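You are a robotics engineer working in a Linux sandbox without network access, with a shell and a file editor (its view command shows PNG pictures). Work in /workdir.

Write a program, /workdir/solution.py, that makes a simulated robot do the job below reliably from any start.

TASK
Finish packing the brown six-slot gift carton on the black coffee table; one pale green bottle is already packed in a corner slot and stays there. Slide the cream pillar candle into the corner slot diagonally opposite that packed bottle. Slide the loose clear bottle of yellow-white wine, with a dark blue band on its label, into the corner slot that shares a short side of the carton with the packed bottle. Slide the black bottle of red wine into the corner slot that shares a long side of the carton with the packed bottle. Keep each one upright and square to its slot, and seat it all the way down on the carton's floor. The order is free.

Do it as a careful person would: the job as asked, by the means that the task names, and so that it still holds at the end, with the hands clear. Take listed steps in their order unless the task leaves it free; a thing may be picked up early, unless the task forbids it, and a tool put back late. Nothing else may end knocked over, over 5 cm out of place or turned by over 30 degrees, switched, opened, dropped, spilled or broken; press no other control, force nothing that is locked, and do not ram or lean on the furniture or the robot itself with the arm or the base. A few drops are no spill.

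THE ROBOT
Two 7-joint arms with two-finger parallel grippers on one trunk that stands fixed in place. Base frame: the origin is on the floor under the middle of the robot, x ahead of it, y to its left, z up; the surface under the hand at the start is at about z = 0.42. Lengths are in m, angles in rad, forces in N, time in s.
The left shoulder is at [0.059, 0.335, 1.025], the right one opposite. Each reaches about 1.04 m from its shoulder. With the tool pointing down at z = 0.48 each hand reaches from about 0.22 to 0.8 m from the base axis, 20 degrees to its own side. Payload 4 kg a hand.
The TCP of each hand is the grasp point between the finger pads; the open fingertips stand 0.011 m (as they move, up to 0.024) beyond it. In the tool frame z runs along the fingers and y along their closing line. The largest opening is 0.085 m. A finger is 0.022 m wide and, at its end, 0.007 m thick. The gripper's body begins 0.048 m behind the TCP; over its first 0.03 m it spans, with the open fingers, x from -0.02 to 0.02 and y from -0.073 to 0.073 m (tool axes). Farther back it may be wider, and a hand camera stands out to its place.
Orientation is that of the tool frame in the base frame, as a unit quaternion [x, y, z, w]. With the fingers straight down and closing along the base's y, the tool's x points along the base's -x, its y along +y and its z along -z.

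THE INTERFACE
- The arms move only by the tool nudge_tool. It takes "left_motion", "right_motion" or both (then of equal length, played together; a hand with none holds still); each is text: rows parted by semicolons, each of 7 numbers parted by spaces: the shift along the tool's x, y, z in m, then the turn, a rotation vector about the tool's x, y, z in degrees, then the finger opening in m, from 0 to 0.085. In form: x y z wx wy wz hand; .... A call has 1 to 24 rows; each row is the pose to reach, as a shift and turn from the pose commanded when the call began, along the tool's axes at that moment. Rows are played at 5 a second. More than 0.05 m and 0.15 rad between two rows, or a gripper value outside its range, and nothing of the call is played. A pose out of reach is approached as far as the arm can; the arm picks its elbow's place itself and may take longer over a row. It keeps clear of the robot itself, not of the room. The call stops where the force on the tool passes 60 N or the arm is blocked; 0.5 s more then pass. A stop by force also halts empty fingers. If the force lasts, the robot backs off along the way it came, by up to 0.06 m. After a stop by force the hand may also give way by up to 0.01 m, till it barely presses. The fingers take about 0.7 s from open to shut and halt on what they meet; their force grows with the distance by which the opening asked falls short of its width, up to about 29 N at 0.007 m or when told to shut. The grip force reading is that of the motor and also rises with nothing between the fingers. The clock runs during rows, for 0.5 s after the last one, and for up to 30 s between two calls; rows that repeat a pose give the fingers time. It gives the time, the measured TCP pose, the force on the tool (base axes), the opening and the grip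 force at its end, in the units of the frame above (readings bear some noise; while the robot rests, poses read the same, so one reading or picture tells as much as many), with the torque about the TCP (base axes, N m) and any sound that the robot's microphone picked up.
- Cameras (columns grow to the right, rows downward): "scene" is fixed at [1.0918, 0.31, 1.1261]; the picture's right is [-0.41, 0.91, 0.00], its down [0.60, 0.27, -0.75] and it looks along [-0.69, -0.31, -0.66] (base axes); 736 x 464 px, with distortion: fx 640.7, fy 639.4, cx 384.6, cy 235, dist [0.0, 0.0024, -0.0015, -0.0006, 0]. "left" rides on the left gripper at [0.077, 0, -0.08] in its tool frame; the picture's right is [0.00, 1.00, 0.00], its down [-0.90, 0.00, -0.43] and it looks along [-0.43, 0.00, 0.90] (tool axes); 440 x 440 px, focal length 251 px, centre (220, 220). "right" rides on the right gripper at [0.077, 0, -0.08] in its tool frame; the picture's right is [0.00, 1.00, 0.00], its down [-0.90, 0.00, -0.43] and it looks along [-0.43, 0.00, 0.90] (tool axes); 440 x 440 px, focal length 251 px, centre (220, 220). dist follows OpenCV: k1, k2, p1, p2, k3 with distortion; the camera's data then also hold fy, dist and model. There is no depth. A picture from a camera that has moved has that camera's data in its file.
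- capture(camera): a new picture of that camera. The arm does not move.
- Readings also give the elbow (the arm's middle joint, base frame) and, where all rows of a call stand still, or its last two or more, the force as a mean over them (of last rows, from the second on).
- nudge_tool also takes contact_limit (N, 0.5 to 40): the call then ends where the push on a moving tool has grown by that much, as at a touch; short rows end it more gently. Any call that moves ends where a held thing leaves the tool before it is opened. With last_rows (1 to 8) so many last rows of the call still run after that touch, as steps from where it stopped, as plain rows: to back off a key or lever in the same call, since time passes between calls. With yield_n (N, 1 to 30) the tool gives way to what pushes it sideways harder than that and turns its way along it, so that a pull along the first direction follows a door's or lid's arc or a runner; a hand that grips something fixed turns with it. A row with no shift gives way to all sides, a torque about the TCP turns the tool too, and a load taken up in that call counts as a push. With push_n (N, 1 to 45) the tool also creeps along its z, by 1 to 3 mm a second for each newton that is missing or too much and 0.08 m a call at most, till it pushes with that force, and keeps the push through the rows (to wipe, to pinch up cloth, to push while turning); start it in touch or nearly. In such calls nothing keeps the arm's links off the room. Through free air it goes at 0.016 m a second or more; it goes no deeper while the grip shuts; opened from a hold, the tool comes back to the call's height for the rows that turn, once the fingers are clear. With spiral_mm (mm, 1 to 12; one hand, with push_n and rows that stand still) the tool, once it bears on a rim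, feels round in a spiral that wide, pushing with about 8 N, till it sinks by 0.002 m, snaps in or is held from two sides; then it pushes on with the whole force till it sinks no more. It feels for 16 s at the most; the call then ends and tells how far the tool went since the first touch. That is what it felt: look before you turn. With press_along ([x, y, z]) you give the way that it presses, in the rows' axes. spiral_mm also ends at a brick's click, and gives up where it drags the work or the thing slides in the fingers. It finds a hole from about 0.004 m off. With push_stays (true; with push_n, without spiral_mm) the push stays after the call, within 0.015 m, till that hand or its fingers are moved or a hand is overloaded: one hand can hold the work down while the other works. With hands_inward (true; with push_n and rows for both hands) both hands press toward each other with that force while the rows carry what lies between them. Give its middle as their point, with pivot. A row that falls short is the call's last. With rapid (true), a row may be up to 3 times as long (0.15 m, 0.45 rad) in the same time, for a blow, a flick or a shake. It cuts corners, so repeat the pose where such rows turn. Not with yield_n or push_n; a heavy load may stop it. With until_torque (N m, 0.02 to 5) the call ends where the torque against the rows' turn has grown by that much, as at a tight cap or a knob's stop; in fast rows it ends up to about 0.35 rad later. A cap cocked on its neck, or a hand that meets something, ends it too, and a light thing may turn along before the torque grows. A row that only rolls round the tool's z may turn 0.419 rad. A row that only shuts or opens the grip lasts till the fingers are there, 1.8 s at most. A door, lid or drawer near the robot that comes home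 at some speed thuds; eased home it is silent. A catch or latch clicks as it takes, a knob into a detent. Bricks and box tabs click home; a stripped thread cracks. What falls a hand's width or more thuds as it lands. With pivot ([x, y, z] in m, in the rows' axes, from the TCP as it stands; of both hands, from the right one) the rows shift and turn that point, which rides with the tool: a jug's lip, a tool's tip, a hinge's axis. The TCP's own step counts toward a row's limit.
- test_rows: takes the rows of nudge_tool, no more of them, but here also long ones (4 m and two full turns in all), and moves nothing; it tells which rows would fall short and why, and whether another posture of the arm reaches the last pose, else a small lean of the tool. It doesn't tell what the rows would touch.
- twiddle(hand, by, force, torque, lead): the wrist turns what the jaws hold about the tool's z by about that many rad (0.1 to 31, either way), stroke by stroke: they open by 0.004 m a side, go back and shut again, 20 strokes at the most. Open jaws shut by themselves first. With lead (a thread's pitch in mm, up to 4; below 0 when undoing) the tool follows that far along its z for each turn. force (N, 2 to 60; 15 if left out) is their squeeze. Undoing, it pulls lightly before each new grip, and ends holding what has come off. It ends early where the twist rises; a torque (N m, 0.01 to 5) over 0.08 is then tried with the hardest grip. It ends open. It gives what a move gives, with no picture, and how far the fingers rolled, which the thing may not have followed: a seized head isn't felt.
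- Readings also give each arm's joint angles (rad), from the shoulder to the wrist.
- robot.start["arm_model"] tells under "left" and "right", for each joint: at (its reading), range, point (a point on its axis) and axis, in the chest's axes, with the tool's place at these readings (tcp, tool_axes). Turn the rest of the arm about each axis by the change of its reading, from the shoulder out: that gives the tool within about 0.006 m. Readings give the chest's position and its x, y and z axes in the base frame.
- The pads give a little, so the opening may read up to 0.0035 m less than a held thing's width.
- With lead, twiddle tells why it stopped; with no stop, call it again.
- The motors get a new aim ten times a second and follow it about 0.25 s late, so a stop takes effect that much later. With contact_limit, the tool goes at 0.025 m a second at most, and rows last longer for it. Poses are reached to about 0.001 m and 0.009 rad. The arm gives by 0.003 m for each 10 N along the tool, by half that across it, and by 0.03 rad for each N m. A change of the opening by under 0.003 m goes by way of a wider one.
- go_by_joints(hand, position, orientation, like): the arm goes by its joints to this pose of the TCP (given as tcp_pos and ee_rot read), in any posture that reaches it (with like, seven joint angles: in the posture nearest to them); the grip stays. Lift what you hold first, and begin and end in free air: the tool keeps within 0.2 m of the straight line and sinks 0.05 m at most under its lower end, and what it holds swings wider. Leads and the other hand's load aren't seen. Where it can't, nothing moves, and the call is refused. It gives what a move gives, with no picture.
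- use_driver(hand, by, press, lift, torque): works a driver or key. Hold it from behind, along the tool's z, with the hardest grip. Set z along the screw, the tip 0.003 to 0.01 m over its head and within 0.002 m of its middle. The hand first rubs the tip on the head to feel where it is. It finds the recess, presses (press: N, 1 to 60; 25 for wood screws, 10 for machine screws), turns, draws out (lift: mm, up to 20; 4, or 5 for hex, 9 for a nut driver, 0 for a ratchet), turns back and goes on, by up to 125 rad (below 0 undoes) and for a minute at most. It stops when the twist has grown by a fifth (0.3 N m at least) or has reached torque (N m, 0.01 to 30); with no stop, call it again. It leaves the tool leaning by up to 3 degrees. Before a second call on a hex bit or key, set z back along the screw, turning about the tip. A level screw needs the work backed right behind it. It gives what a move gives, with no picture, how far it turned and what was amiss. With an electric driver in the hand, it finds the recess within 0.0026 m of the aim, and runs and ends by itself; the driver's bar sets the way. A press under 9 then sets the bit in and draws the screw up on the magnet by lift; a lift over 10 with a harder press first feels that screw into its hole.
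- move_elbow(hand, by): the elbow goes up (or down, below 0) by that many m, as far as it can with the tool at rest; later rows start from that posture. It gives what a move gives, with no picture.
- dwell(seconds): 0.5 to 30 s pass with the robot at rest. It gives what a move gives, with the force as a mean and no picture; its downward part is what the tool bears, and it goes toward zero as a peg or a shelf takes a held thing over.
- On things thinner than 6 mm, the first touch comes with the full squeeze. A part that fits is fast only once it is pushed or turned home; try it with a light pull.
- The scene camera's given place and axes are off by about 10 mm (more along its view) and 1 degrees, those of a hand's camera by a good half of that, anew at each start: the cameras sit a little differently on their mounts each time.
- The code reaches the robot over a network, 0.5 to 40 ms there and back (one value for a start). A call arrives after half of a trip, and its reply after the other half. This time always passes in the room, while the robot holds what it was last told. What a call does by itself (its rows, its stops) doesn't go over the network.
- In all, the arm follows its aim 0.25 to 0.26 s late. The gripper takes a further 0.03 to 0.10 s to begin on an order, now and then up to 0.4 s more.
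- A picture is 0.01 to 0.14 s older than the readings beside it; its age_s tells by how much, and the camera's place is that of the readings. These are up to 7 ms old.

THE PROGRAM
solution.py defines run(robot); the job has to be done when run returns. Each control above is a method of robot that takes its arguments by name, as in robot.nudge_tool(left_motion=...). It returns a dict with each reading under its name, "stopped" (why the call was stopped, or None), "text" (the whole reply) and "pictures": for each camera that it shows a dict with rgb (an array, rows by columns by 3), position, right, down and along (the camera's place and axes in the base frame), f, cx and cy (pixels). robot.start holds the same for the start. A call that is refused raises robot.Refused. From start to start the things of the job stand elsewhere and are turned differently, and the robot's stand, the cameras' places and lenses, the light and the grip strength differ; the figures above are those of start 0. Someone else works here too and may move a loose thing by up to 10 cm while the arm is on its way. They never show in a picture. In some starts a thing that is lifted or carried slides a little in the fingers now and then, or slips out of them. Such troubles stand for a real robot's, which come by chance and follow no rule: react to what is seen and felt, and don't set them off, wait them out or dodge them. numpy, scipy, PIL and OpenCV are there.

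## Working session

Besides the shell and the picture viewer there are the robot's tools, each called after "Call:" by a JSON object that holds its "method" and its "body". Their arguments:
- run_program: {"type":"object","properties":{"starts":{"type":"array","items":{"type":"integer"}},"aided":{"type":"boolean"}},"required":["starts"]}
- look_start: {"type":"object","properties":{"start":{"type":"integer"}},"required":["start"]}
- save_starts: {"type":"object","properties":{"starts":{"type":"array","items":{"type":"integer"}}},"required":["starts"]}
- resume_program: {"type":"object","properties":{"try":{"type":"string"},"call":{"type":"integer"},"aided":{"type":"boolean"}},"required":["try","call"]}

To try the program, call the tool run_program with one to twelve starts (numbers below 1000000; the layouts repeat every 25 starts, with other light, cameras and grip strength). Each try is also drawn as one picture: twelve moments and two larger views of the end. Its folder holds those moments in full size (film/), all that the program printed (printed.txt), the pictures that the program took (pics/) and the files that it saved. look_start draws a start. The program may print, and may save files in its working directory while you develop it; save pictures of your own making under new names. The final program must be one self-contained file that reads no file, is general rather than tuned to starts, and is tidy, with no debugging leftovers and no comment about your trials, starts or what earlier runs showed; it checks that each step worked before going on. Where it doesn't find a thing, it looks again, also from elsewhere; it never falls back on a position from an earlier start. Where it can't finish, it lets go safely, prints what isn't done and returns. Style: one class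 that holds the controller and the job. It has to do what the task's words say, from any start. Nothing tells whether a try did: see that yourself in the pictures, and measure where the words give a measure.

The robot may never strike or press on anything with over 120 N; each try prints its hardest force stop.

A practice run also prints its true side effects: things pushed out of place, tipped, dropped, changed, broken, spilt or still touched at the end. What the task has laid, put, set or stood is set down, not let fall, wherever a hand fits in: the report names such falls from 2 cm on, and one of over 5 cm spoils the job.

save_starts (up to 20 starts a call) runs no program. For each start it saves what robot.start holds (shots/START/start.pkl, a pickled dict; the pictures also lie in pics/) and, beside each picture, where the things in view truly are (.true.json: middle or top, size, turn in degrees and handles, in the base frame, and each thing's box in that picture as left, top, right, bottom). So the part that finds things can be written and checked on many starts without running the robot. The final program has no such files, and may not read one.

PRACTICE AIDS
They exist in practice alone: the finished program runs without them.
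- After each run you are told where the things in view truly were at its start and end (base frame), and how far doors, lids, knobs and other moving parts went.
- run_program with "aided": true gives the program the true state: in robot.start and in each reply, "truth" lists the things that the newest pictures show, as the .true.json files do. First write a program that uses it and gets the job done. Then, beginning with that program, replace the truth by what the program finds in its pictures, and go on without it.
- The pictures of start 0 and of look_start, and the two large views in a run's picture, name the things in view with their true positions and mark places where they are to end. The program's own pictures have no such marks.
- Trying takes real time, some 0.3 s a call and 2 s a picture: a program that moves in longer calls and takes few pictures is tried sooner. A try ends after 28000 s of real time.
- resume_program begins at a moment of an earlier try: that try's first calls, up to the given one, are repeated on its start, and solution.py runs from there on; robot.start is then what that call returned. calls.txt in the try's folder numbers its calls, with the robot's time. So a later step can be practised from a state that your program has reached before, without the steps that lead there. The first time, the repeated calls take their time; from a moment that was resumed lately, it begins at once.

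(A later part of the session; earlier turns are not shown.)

```bash
cd /workdir; sed -n '/LEG white/,/LEG red/p' runs/007_start11/trace.txt | cut -c1-200 | head -75
```

```text
LEG white right tilt 50 pick 14 place 66 cost 13.60 from [ 0.862 -0.135] spot [0.577 0.039] {'white': [0.862, -0.135], 'red': [0.685, 0.13]} [ 0.64   -0.214   1.5708]
47 t86.0 R travel<pick [0.6394, -0.1902, 0.9211] h14 t0.2 r0.0 F [0.8, -0.3, -0.8] T [0.01, -0.01, 0.0] g 0.0853 q [0.2, 0.8, 0.0, 1.1, -0.0, 1.3, 0.0] 
48 t88.5 R travel<pick [0.8628, -0.1343, 0.92] h14 t49.9 r-0.1 F [-0.6, 0.2, 0.1] T [-0.01, -0.03, 0.02] g 0.0853 q [0.2, 0.9, -0.0, 1.3, -0.0, 0.1, 0.0] 
49 capture right unchanged<pick
50 capture scene unchanged<pick
51 test every row is in reach
52 t90.5 R pick [0.8619, -0.1343, 0.7538] h14 t49.9 r-0.1 F [0.0, -0.1, 0.3] T [0.02, -0.01, 0.03] g 0.0853 q [0.2, 1.2, -0.0, 1.3, -0.0, -0.2, 0.0] 
53 t94.1 R ease_shoulder<pick [0.8621, -0.1351, 0.7543] h14 t49.9 r-0.1 F [0.7, 0.0, 0.3] T [-0.01, 0.0, 0.0] g 0.0853 q [-0.1, 1.3, -0.6, 1.3, -0.9, -0.4, 1.4] 
54 t95.5 R ease_shoulder<pick [0.8621, -0.1352, 0.7539] h14 t49.9 r-0.1 F [0.1, -0.6, 0.0] T [-0.01, 0.01, 0.0] g 0.0853 q [-0.2, 1.4, -0.9, 1.3, -0.9, -0.5, 1.6] 
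55 t96.7 R ease_shoulder<pick [0.862, -0.1352, 0.754] h14 t49.9 r-0.1 F [-0.5, 0.0, -0.3] T [-0.02, 0.0, 0.04] g 0.0853 q [-0.2, 1.5, -1.1, 1.3, -0.9, -0.7, 1.8] 
56 t97.8 R ease_shoulder<pick [0.8621, -0.1352, 0.7541] h14 t49.9 r-0.1 F [0.6, -0.1, -0.8] T [-0.02, 0.01, 0.0] g 0.0853 q [-0.3, 1.6, -1.3, 1.3, -0.8, -0.8, 1.9] 
57 t99.0 R ease_shoulder<pick [0.862, -0.1351, 0.7539] h14 t49.9 r-0.1 F [0.4, 0.2, 0.1] T [-0.03, -0.02, -0.01] g 0.0853 q [-0.3, 1.7, -1.4, 1.3, -0.8, -0.9, 2.0] 
58 t100.1 R ease_shoulder<pick [0.862, -0.1347, 0.7537] h14 t49.9 r-0.1 F [0.1, -0.1, -0.4] T [-0.02, 0.0, -0.01] g 0.0853 q [-0.3, 1.8, -1.6, 1.3, -0.7, -1.0, 2.2] 
59 capture right pinpoint<pick
60 t103.4 R feel<pick [0.8632, -0.1364, 0.6878] h14 t49.9 r-0.1 F [0.3, 0.2, -0.4] T [0.01, -0.01, 0.02] g 0.0853 q [-0.3, 1.9, -1.6, 1.2, -0.6, -0.9, 2.1] 
61 capture right pinpoint<pick
62 t104.7 R set_fingers<pick [0.8627, -0.1351, 0.688] h14 t50.0 r-0.0 F [-0.11, 0.57, 0.0] T [-0.02, -0.05, -0.02] g 0.0295 q [-0.3, 1.9, -1.6, 1.2, -0.6, -0.9, 2.1] 
63 t107.7 R rise<pick [0.8622, -0.1365, 0.7403] h14 t50.0 r0.1 F [0.0, 0.3, -11.5] T [0.04, -0.04, 0.04] g 0.0295 q [-0.3, 1.8, -1.6, 1.2, -0.7, -0.9, 2.2] 
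        true [0.862, -0.137, 0.62] tilt 0 foot 0.472 slid 0
64 t111.4 R rise<pick [0.8613, -0.1367, 1.0245] h14 t49.9 r0.0 F [0.3, -0.2, -11.4] T [0.04, -0.05, -0.02] g 0.0295 q [-0.2, 1.4, -1.8, 1.1, -1.1, -1.2, 2.4] 
        true [0.861, -0.137, 0.905] tilt 0 foot 0.757 slid -1
65 t115.5 R stand [0.5772, 0.0387, 1.0222] h66 t50.0 r0.0 F [-0.4, -0.1, -11.7] T [-0.03, 0.0, 0.02] g 0.0295 q [-0.3, 1.4, -2.0, 1.7, -1.5, -1.2, 2.8] 
        true [0.577, 0.038, 0.902] tilt 0 foot 0.754 slid 0
66 t117.4 R stand [0.5771, 0.0393, 0.9082] h66 t50.0 r-0.1 F [-0.3, -0.2, -12.4] T [0.0, -0.01, -0.02] g 0.0295 q [-0.3, 1.6, -1.9, 1.8, -1.3, -1.1, 2.8] 
        true [0.577, 0.039, 0.788] tilt 0 foot 0.64 slid 0
67 t122.3 R feel<set_down<stand [0.5782, 0.0398, 0.8066] h66 t49.9 r0.1 F [0.4, -0.6, -12.7] T [0.03, 0.03, -0.02] g 0.0295 q [-0.4, 1.7, -1.7, 1.8, -1.1, -0.9, 2.7] 
        true [0.578, 0.039, 0.687] tilt 0 foot 0.539 slid -0
68 t127.1 R feel<set_down<stand [0.5771, 0.0405, 0.707] h66 t50.0 r0.1 F [0.2, 1.0, -12.2] T [0.04, 0.01, 0.01] g 0.0295 q [-0.4, 1.8, -1.4, 1.8, -0.9, -0.6, 2.6] 
        true [0.577, 0.04, 0.587] tilt 0 foot 0.439 slid 0
69 t130.4 R feel<set_down<stand [0.5777, 0.0407, 0.6879] h66 t49.9 r0.0 F [0.7, 0.1, -8.8] T [0.0, 0.05, -0.07] g 0.0295 q [-0.4, 1.8, -1.3, 1.8, -0.9, -0.6, 2.6] stopped in row 14 (right hand): the f
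        true [0.578, 0.04, 0.568] tilt 0 foot 0.42 slid -0
70 t131.1 R set_down<stand [0.5778, 0.041, 0.6879] h66 t49.8 r-0.0 F [0.0, -0.7, -6.4] T [-0.04, 0.06, 0.01] g 0.0295 q [-0.4, 1.8, -1.3, 1.8, -0.9, -0.6, 2.6] 
        true [0.578, 0.04, 0.568] tilt 0 foot 0.42 slid -0
71 t132.1 R wrench<set_down<stand [0.5778, 0.0408, 0.6879] h66 t49.8 r-0.0 F [0.16, -1.03, -5.52] T [-0.02, 0.07, 0.03] g 0.0295 q [-0.4, 1.8, -1.3, 1.8, -0.9, -0.6, 2.6] 
        true [0.578, 0.04, 0.568] tilt 0 foot 0.42 slid -0
72 t134.7 R set_fingers<let_go<set_down [0.5765, 0.0402, 0.6884] h66 t50.2 r0.1 F [0.22, -0.13, -1.76] T [-0.03, 0.02, -0.01] g 0.0849 q [-0.4, 1.8, -1.3, 1.8, -0.9, -0.6, 2.6] 
        true [0.578, 0.04, 0.568] tilt 0 foot 0.42 slid 0
73 t137.6 R rise<let_go<set_down [0.5758, 0.04, 0.736] h66 t50.6 r0.2 F [0.3, 0.1, 1.6] T [0.03, 0.0, 0.02] g 0.0849 q [-0.4, 1.7, -1.4, 1.8, -0.9, -0.6, 2.5] 
74 t139.3 R rise<let_go<set_down [0.5751, 0.0402, 0.8599] h66 t50.6 r0.3 F [1.0, -0.6, -0.4] T [0.04, -0.03, -0.01] g 0.0849 q [-0.4, 1.4, -1.5, 1.8, -1.3, -0.6, 2.6] 
75 capture right pinpoint
LEG white right tilt 20 pick 36 place 22 cost 0.47 from [0.577 0.039] spot None {'white': [0.577, 0.039], 'red': [0.685, 0.13]} [ 0.64   -0.214   1.5708]
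76 t142.4 R straighten<travel<pick [0.5452, 0.0162, 0.9201] h36 t-0.1 r-0.4 F [0.2, -0.4, 0.3] T [0.03, 0.06, 0.0] g 0.0849 q [0.2, 1.1, -1.4, 1.1, -2.1, -1.6, 2.6] 
77 t152.6 R straighten<travel<pick [0.5445, 0.0177, 0.9203] h36 t-0.1 r-0.1 F [-0.1, 0.7, 0.2] T [0.0, 0.02, 0.03] g 0.0849 q [0.6, 0.8, 0.1, 1.1, -0.0, 1.3, 0.0] 
78 t154.4 R travel<pick [0.5761, 0.0391, 0.9206] h36 t20.1 r0.3 F [-0.2, 0.0, 0.1] T [-0.02, 0.0, 0.0] g 0.0849 q [0.6, 0.6, 0.0, 1.4, -0.0, 0.7, 0.0] 
79 capture right unchanged<pick
80 capture scene unchanged<pick
81 test every row is in reach
82 t156.4 R pick [0.5773, 0.0398, 0.756] h36 t20.1 r0.3 F [-0.2, -0.2, -0.1] T [-0.01, 0.03, 0.0] g 0.0849 q [0.6, 0.9, 0.0, 1.6, -0.0, 0.3, 0.0] 
83 capture right pinpoint<pick
84 t159.8 R feel<pick [0.5779, 0.0395, 0.6883] h36 t20.0 r-0.2 F [0.5, -0.1, -0.2] T [0.0, -0.02, 0.03] g 0.0849 q [0.6, 1.0, 0.0, 1.5, -0.0, 0.2, 0.1] 
85 capture right pinpoint<pick
86 t161.2 R set_fingers<pick [0.5778, 0.0397, 0.6887] h36 t20.0 r-0.2 F [-0.01, 0.35, 0.31] T [-0.04, 0.05, -0.01] g 0.0299 q [0.6, 1.0, 0.0, 1.5, -0.0, 0.2, 0.1] 
87 t164.0 R rise<pick [0.5782, 0.0399, 0.7386] h36 t20.0 r-0.2 F [1.1, 0.2, -12.7] T [0.04, -0.09, 0.01] g 0.0299 q [0.6, 0.9, 0.0, 1.5, -0.0, 0.3, 0.1] 
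        true [0.578, 0.04, 0.618] tilt 0 foot 0.47 slid -0
88 t167.0 R rise<pick [0.5795, 0.0417, 1.0223] h36 t20.1 r0.1 F [-0.6, -0.2, -11.9] T [-0.04, -0.04, 0.03] g 0.0299 q [0.6, 0.6, 0.0, 1.2, -0.0, 1.0, 0.0] 
        true [0.58, 0.042, 0.902] tilt 0 foot 0.753 slid 1
89 t171.3 R insert [0.6877, -0.3115, 1.0236] h22 t19.8 r0.1 F [-0.5, 0.3, -11.2] T [-0.01, 0.01, -0.02] g 0.0299 q [-0.0, 0.6, 0.1, 1.2, -0.2, 1.1, 0.5] 
        true [0.688, -0.312, 0.903] tilt 0 foot 0.755 slid -0
90 capture right insert
91 capture scene insert
92 t173.7 R enter_slot<insert [0.6846, -0.3075, 0.8897] h22 t19.8 r-0.4 F [0.2, -0.9, -12.2] T [-0.06, 0.11, 0.0] g 0.0299 q [-0.0, 0.7, 0.0, 1.5, -0.2, 0.7, 0.6] 
        true [0.684, -0.307, 0.769] tilt 0 foot 0.621 slid 0
93 t174.8 R wrench<enter_slot<insert [0.6846, -0.3074, 0.889] h22 t19.8 r-0.4 F [0.19, 0.34, -12.23] T [-0.01, 0.0, 0.03] g 0.0299 q [-0.0, 0.7, 0.0, 1.5, -0.2, 0.7, 0.6] 
        true [0.684, -0.307, 0.768] tilt 0 foot 0.62 slid 0
94 t177.5 R feel<enter_slot<insert [0.685, -0.3081, 0.8452] h22 t19.8 r0.0 F [0.0, 0.7, -11.9] T [-0.01, 0.02, 0.0] g 0.0299 q [-0.0, 0.7, -0.0, 1.5, -0.3, 0.6, 0.6] 
        true [0.685, -0.308, 0.724] tilt 0 foot 0.576 slid 1
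95 t179.4 R feel<enter_slot<insert [0.6898, -0.3111, 0.8394] h22 t19.8 r0.0 F [0.6, -0.4, -11.9] T [0.03, 0.02, -0.02] g 0.0299 q [-0.0, 0.8, -0.0, 1.5, -0.3, 0.6, 0.6] 
        true [0.69, -0.311, 0.719] tilt 0 foot 0.57 slid 1
96 t181.6 R feel<enter_slot<insert [0.6889, -0.3132, 0.8109] h23 t19.9 r-0.2 F [0.0, -2.0, -12.2] T [-0.07, 0.21, 0.04] g 0.0299 q [-0.1, 0.8, -0.0, 1.5, -0.3, 0.5, 0.6] 
        true [0.689, -0.313, 0.69] tilt 0 foot 0.542 slid 0
97 t186.2 R feel<set_down<insert [0.6887, -0.3093, 0.713] h23 t20.2 r0.0 F [-0.2, -0.9, -12.4] T [-0.01, 0.0, -0.02] g 0.0299 q [-0.1, 1.0, -0.1, 1.5, -0.3, 0.3, 0.7] 
        true [0.689, -0.309, 0.592] tilt 0 foot 0.444 slid 0
98 t189.7 R feel<set_down<insert [0.6878, -0.3091, 0.6931] h23 t19.9 r-0.0 F [-0.4, -0.7, -10.8] T [-0.01, 0.05, -0.01] g 0.0299 q [-0.1, 1.0, -0.1, 1.5, -0.3, 0.3, 0.7] stopped in row 15 (right hand)
        true [0.688, -0.309, 0.572] tilt 0 foot 0.424 slid 0
99 t190.4 R set_down<insert [0.6882, -0.3091, 0.693] h22 t20.0 r-0.1 F [-1.3, 0.6, -6.7] T [0.01, 0.26, 0.0] g 0.0299 q [-0.1, 1.0, -0.1, 1.5, -0.3, 0.3, 0.7] 
```

```bash
cd /workdir && ls -la . dev runs && cat dev/p0_head.py dev/p2_control.py
```

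```text
.:
total 64
drwxr-xr-x  7 agent agent  4096 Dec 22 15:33 .
drwxr-xr-x 22 root  root   4096 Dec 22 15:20 ..
drwxr-xr-x  2 agent agent  4096 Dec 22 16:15 dev
drwxr-xr-x  2 agent agent  4096 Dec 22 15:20 pics
drwxr-xr-x 11 agent agent  4096 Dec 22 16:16 runs
drwxr-xr-x 16 agent agent  4096 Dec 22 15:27 shots
-rw-r--r--  1 agent agent 33618 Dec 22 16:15 solution.py
drwxr-xr-x  3 agent agent  4096 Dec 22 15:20 start0

dev:
total 80
drwxr-xr-x 2 agent agent  4096 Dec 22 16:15 .
drwxr-xr-x 7 agent agent  4096 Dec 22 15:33 ..
-rw-r--r-- 1 agent agent  2676 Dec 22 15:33 base0.py
-rw-r--r-- 1 agent agent  1120 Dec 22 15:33 exp1.py
-rw-r--r-- 1 agent agent 11981 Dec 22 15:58 exp2.py
-rw-r--r-- 1 agent agent  4902 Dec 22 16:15 p0_head.py
-rw-r--r-- 1 agent agent  7879 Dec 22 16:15 p2_control.py
-rw-r--r-- 1 agent agent  2375 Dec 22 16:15 p3_aided.py
-rw-r--r-- 1 agent agent  5772 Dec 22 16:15 p4_plan.py
-rw-r--r-- 1 agent agent  9006 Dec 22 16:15 p5_job.py
-rw-r--r-- 1 agent agent  3684 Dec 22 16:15 p9_debug.py
-rw-r--r-- 1 agent agent   865 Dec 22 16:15 plantest.py
-rw-r--r-- 1 agent agent   836 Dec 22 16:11 sheet.py

runs:
total 44
drwxr-xr-x 11 agent agent 4096 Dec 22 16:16 .
drwxr-xr-x  7 agent agent 4096 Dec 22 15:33 ..
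drwxr-xr-x  3 agent agent 4096 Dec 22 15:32 002_start1
drwxr-xr-x  4 agent agent 4096 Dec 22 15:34 003_start0
drwxr-xr-x  4 agent agent 4096 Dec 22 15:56 004_start0
drwxr-xr-x  4 agent agent 4096 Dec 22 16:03 005_start0
drwxr-xr-x  4 agent agent 4096 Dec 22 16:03 005_start1
drwxr-xr-x  4 agent agent 4096 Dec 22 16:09 006_start1
drwxr-xr-x  4 agent agent 4096 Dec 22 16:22 007_start11
drwxr-xr-x  4 agent agent 4096 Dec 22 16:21 007_start13
drwxr-xr-x  4 agent agent 4096 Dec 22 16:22 007_start4
"""Pack a pillar candle and two wine bottles into the free corner slots of a six-slot carton.

A hand's state is (x, y, z, heading, tilt): the place of the TCP, the compass direction of the
tool's x axis, and how far the fingers lean that way from straight down. The closing line stays
level, so an upright thing stays upright while only the heading changes.
"""
from itertools import permutations

import cv2
import numpy as np
from scipy import ndimage
from scipy.optimize import least_squares
from scipy.spatial.transform import Rotation

# The things: outline as (height, radius) pairs, mass, and how far under the top the TCP grips.
OUTLINE = {
    "candle": np.array([[0, 0.038], [0.175, 0.038]]),
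    "white": np.array([[0, 0.0375], [0.19, 0.0375], [0.21, 0.03], [0.23, 0.016], [0.296, 0.015]]),
    "red": np.array([[0, 0.04], [0.13, 0.04], [0.18, 0.03], [0.23, 0.016], [0.291, 0.015]]),
}
OUTLINE["packed"] = OUTLINE["white"]
MASS = {"candle": 0.7, "white": 1.25, "red": 1.3}
GRIP_DEPTH = {"candle": 0.018, "white": 0.027, "red": 0.027}
TITLE = {"candle": "pillar candle", "white": "white wine bottle", "red": "red wine bottle"}

# The carton, in its own frame: first axis along the long side.
TABLE_Z = 0.42
FLOOR_Z, DIVIDER_Z, RIM_Z = TABLE_Z + 0.004, TABLE_Z + 0.136, TABLE_Z + 0.16
CARTON_HALF = np.array([0.147, 0.099])
CORNER_SLOT = np.array([0.096, 0.048])
WALL, DIVIDER = 0.004, 0.003
# Each thing's corner, as a mirror image of the packed bottle's corner.
MIRROR = {"packed": (1, 1), "candle": (-1, -1), "white": (1, -1), "red": (-1, 1)}

# The robot.
SIDE = {"left": 1, "right": -1}
UPPER_ARM, FOREARM, HAND = 0.42, 0.314, 0.31
OPEN = 0.085
SAFE_MOMENT = 3.48          # kg m about the shoulder that the arm lifts without sagging
ELBOW_OUT_MOMENT = 4.0      # the same if the elbow may be swung out first
TRAVEL_Z = TABLE_Z + 0.5    # the empty hand passes over everything at this height
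LIFT = 0.335                # a thing lifted this far passes over everything
FAST, CARRY, SLOW, CREEP = 0.22, 0.16, 0.025, 0.01      # m/s
TILTS = np.radians(np.arange(-20, 61, 10))
SWINGS = np.radians(np.arange(-120, 121, 10))
# Balls (x, y, z, radius) in the tool frame that cover the open hand, its camera and the wrist.
HAND_BALLS = np.array(
    [(0, side * y, z, r) for side in (-1, 1) for y, z, r in (
        (0.047, 0.002, 0.011), (0.047, -0.01, 0.011), (0.047, -0.022, 0.011),
        (0.053, -0.036, 0.016), (0.055, -0.055, 0.02), (0.055, -0.075, 0.02), (0.04, -0.1, 0.026))]
    + [(0, 0, -0.095, 0.04), (0, 0, -0.125, 0.042), (0.07, 0, -0.09, 0.03),
       (0.055, 0.02, -0.165, 0.025), (0.055, -0.02, -0.165, 0.025)]
    + [(0, 0, z, 0.048) for z in (-0.16, -0.2, -0.24, -0.28, -0.32)])


# ---------------------------------------------------------------- geometry

def wrap(angle):
    return (angle + np.pi) % (2 * np.pi) - np.pi


def norm(vectors):
    return np.linalg.norm(vectors, axis=-1)


def turned(xy, angle):
    c, s = np.cos(angle), np.sin(angle)
    return np.asarray(xy) @ np.array([[c, s], [-s, c]])


def at_height(xy, z):
    xy = np.asarray(xy)
    return np.concatenate([xy, np.broadcast_to(z, xy.shape[:-1])[..., None]], axis=-1)


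def height(name):
    return OUTLINE[name][-1, 0]


def tool_axes(heading, tilt):
    """Rotation matrices whose columns are the tool's axes."""
    heading, tilt = np.broadcast_arrays(heading, tilt)
    c, s = np.cos(heading), np.sin(heading)
    x = np.stack([np.cos(tilt) * c, np.cos(tilt) * s, np.sin(tilt)], axis=-1)
    z = np.stack([np.sin(tilt) * c, np.sin(tilt) * s, -np.cos(tilt)], axis=-1)
    return np.stack([x, np.cross(z, x), z], axis=-1)


def shoulder_moment(elbow, wrist, tcp, load):
    """Moment of arm and load (kg m) on the lifting joint; places count from the shoulder."""
    way = elbow[..., :2] / norm(elbow[..., :2])[..., None]
    return ((1.98 * elbow + 2.0 * wrist + (1.134 + load) * tcp)[..., :2] * way).sum(axis=-1)


def raised_elbow(wrist):
    """Highest place of the elbow for this place of the wrist, both counted from the shoulder."""
    reach, flat = np.minimum(norm(wrist), UPPER_ARM + FOREARM), norm(wrist[..., :2])
    cosine = (reach ** 2 + UPPER_ARM ** 2 - FOREARM ** 2) / (2 * reach * UPPER_ARM)
    rise = np.arctan2(wrist[..., 2], flat) + np.arccos(np.clip(cosine, -1, 1))
    return UPPER_ARM * at_height(wrist[..., :2] * (np.cos(rise) / flat)[..., None], np.sin(rise))


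def distance_to_thing(points, name, xy):
    levels = np.linspace(0, height(name), 16)
    radii = np.interp(levels, *OUTLINE[name].T)
    outside = np.maximum(norm(points[..., :2] - xy)[..., None] - radii, 0)
    return np.hypot(outside, points[..., 2:] - FLOOR_Z - levels).min(axis=-1)


def distance_to_carton(points, carton):
    outside = np.abs(turned(points[..., :2] - carton[:2], -carton[2])) - CARTON_HALF
    return np.hypot(norm(np.maximum(outside, 0)), np.maximum(points[..., 2] - RIM_Z, 0))


class Packer:
    """The controller and the job. A step that cannot go on raises RuntimeError."""

    def __init__(self, robot):
        self.robot = robot
        self.reading = robot.start
        self.shoulder, self.aim, self.heading = {}, {}, {}
        for hand in SIDE:
            model = robot.start["arm_model"][hand]
            self.shoulder[hand] = np.add(robot.start["chest position"], model["point"][1])
            self.aim[hand] = self.pose(hand)
            # The heading is counted without wrapping, so that it mirrors the last joint's range.
            self.heading[hand] = (self.azimuth(hand, self.aim[hand][0])
                                  + np.sign(model["axis"][6][2]) * model["at"][6])
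        self.opening = {hand: OPEN for hand in SIDE}
        self.held = {hand: None for hand in SIDE}
        self.mount = {camera: np.zeros(6) for camera in ("scene", *SIDE)}
        self.carton = None      # x, y, direction of the long side
        self.corner = None      # signs of the packed bottle's corner in the carton's frame
        self.loose = {}         # where the things that still stand on the table are
        self.table = []         # points known to lie on the table top
        self.barred = set()     # (thing, hand, tilt) that turned out not to work

    # ------------------------------------------------------------ motion

    def pose(self, hand):
        return (np.array(self.reading[f"{hand}_tcp_pos"]),
                Rotation.from_quat(self.reading[f"{hand}_ee_rot"]).as_matrix())

    def state(self, hand):
        place, axes = self.pose(hand)
        heading = np.arctan2(axes[0, 1], -axes[1, 1])
        heading = self.heading[hand] + wrap(heading - self.heading[hand])
        return np.array([*place, heading, np.arctan2(axes[2, 0], -axes[2, 2])])

    def azimuth(self, hand, xy):
        return np.arctan2(xy[1] - self.shoulder[hand][1], xy[0] - self.shoulder[hand][0])

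    def within_reach(self, hand, xy, reach):
        way = np.asarray(xy) - self.shoulder[hand][:2]
        return self.shoulder[hand][:2] + way * min(1, reach / norm(way))

    def rows(self, hand, states):
        place, axes = self.aim[hand]
        rows = []
        for state in states:
            turn = Rotation.from_matrix(axes.T @ tool_axes(*state[3:])).as_rotvec(degrees=True)
            row = [*axes.T @ (state[:3] - place), *turn, self.opening[hand]]
            rows.append(" ".join(f"{value:.5f}" for value in row))
        return "; ".join(rows)

    def play(self, paths, **options):
        """Play one call of states for each hand; tell why it was stopped, or None."""
        motions = {f"{hand}_motion": self.rows(hand, path) for hand, path in paths.items()}
        self.reading = self.robot.nudge_tool(**motions, **options)
        stopped = self.reading["stopped"]
        for hand, path in paths.items():
            # Rows count from the commanded pose, which is estimated from aim and reading.
            place, axes = self.pose(hand)
            shift = path[-1][:3] - place
            turn = Rotation.from_matrix(tool_axes(*path[-1][3:]) @ axes.T).as_rotvec()
            if not stopped and (norm(shift) > 0.02 or norm(turn) > 0.06):
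                stopped = f"the {hand} hand fell short"
            trust = 0 if stopped else 0.6
            self.aim[hand] = (place + trust * shift,
                              Rotation.from_rotvec(trust * turn).as_matrix() @ axes)
            self.heading[hand] = path[len(path) // 2][3]
            self.heading[hand] = self.state(hand)[3]
        return stopped

    def glide(self, goals, speed, **options):
        """Move hands straight to their goal states; tell why they were stopped, or None."""
        starts = {hand: self.state(hand) for hand in goals}
        ways = {hand: np.asarray(goals[hand], float) - starts[hand] for hand in goals}
        steps = max(max(norm(way[:3]) * 5 / speed, norm(way[3:]) / 0.125, 0.5)
                    for way in ways.values())
        ramp = 1 if speed <= SLOW else 4
        calls = int(np.ceil(steps / (24 - ramp)))
        count = int(np.ceil(steps / calls)) + ramp - 1
        pace = np.minimum(np.minimum(np.arange(1, count + 1), np.arange(count, 0, -1)), ramp)
        share = (np.cumsum(pace) / pace.sum())[:, None]
        for call in range(calls):
            paths = {hand: starts[hand] + (call + share) / calls * ways[hand] for hand in goals}
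            stopped = self.play(paths, **options)
            if stopped:
                return stopped
        return None

    def move(self, goals, speed=FAST):
        stopped = self.glide(goals, speed)
        if stopped:
            raise RuntimeError(stopped)

    def feel(self, hand, goal, speed=SLOW, limit=4):
        """Move gently; tell whether the hand met something on the way."""
        return self.glide({hand: goal}, speed, contact_limit=limit) is not None

    def rise(self, hand, z, speed=FAST):
        state = self.state(hand)
        if state[2] < z - 0.005:
            self.move({hand: [*state[:2], z, *state[3:]]}, speed)

    def set_fingers(self, hand, opening):
        self.opening[hand] = opening
        self.reading = self.robot.nudge_tool(**{f"{hand}_motion": f"0 0 0 0 0 0 {opening}"})

    def wrench(self, hand):
        """Force and torque on the resting tool."""
        self.reading = self.robot.dwell(seconds=0.5)
        return (np.array(self.reading[f"{hand}_mean force"]),
                np.array(self.reading[f"{hand}_wrist_torque"]))

    def upright_state(self, hand, xy):
        """A state at travel height near xy, with the fingers down and the wrist at ease."""
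        return np.array([*self.within_reach(hand, xy, 0.6), TRAVEL_Z, self.azimuth(hand, xy), 0])

    def straighten(self, hand):
        """Bring the empty hand up, and its wrist into the posture that the plans assume."""
        self.rise(hand, TRAVEL_Z - 0.06)
        state = self.state(hand)
        goal = self.upright_state(hand, state[:2])
        stuck = state[4] > 0.4 and self.glide({hand: goal}, FAST)
        joints = self.reading[f"{hand}_joint angles"]
        if stuck or max(abs(joints[2]), abs(joints[4])) > 1.5:
            self.reading = self.robot.go_by_joints(
                hand=hand, position=goal[:3].tolist(),
                orientation=Rotation.from_matrix(tool_axes(*goal[3:])).as_quat().tolist(),
                like=[float(-SIDE[hand] * goal[3]), 0.7, 0, 1.2, 0, 1.2, 0])
            self.aim[hand], self.heading[hand] = self.pose(hand), goal[3]

    def parking(self, hand):
        return np.array([0.42, 0.58 * SIDE[hand], TRAVEL_Z + 0.06, 0, 0])

    def park(self, hand):
        if norm(self.state(hand)[:3] - self.parking(hand)[:3]) > 0.03:
            self.straighten(hand)
            self.move({hand: self.parking(hand)})

    def travel(self, hand, goal):
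        """Take the empty hand over everything to a high goal, with the other one out of its way."""
        for other in SIDE.keys() - {hand}:
            self.park(other)
        way = goal - self.state(hand)
        if norm(way[:2]) > 0.12 or norm(way[3:]) > 0.4:
            self.straighten(hand)
            if goal[4] > 0.4:   # turning while leaning far would flip the wrist
                self.move({hand: self.upright_state(hand, goal[:2])})
        self.rise(hand, TRAVEL_Z - 0.06)
        self.move({hand: goal})

    def ease_shoulder(self, hand, load):
        """Swing the elbow out until the shoulder can lift the load at this reach."""
        for _ in range(6):
            place, axes = self.pose(hand)
            elbow = np.array(self.reading[f"{hand}_elbow"])
            arm = np.array([elbow, place - HAND * axes[:, 2], place]) - self.shoulder[hand]
            if shoulder_moment(*arm, load) < SAFE_MOMENT or elbow[2] < TABLE_Z + 0.5:
                return
            self.reading = self.robot.move_elbow(hand=hand, by=-0.04)
```

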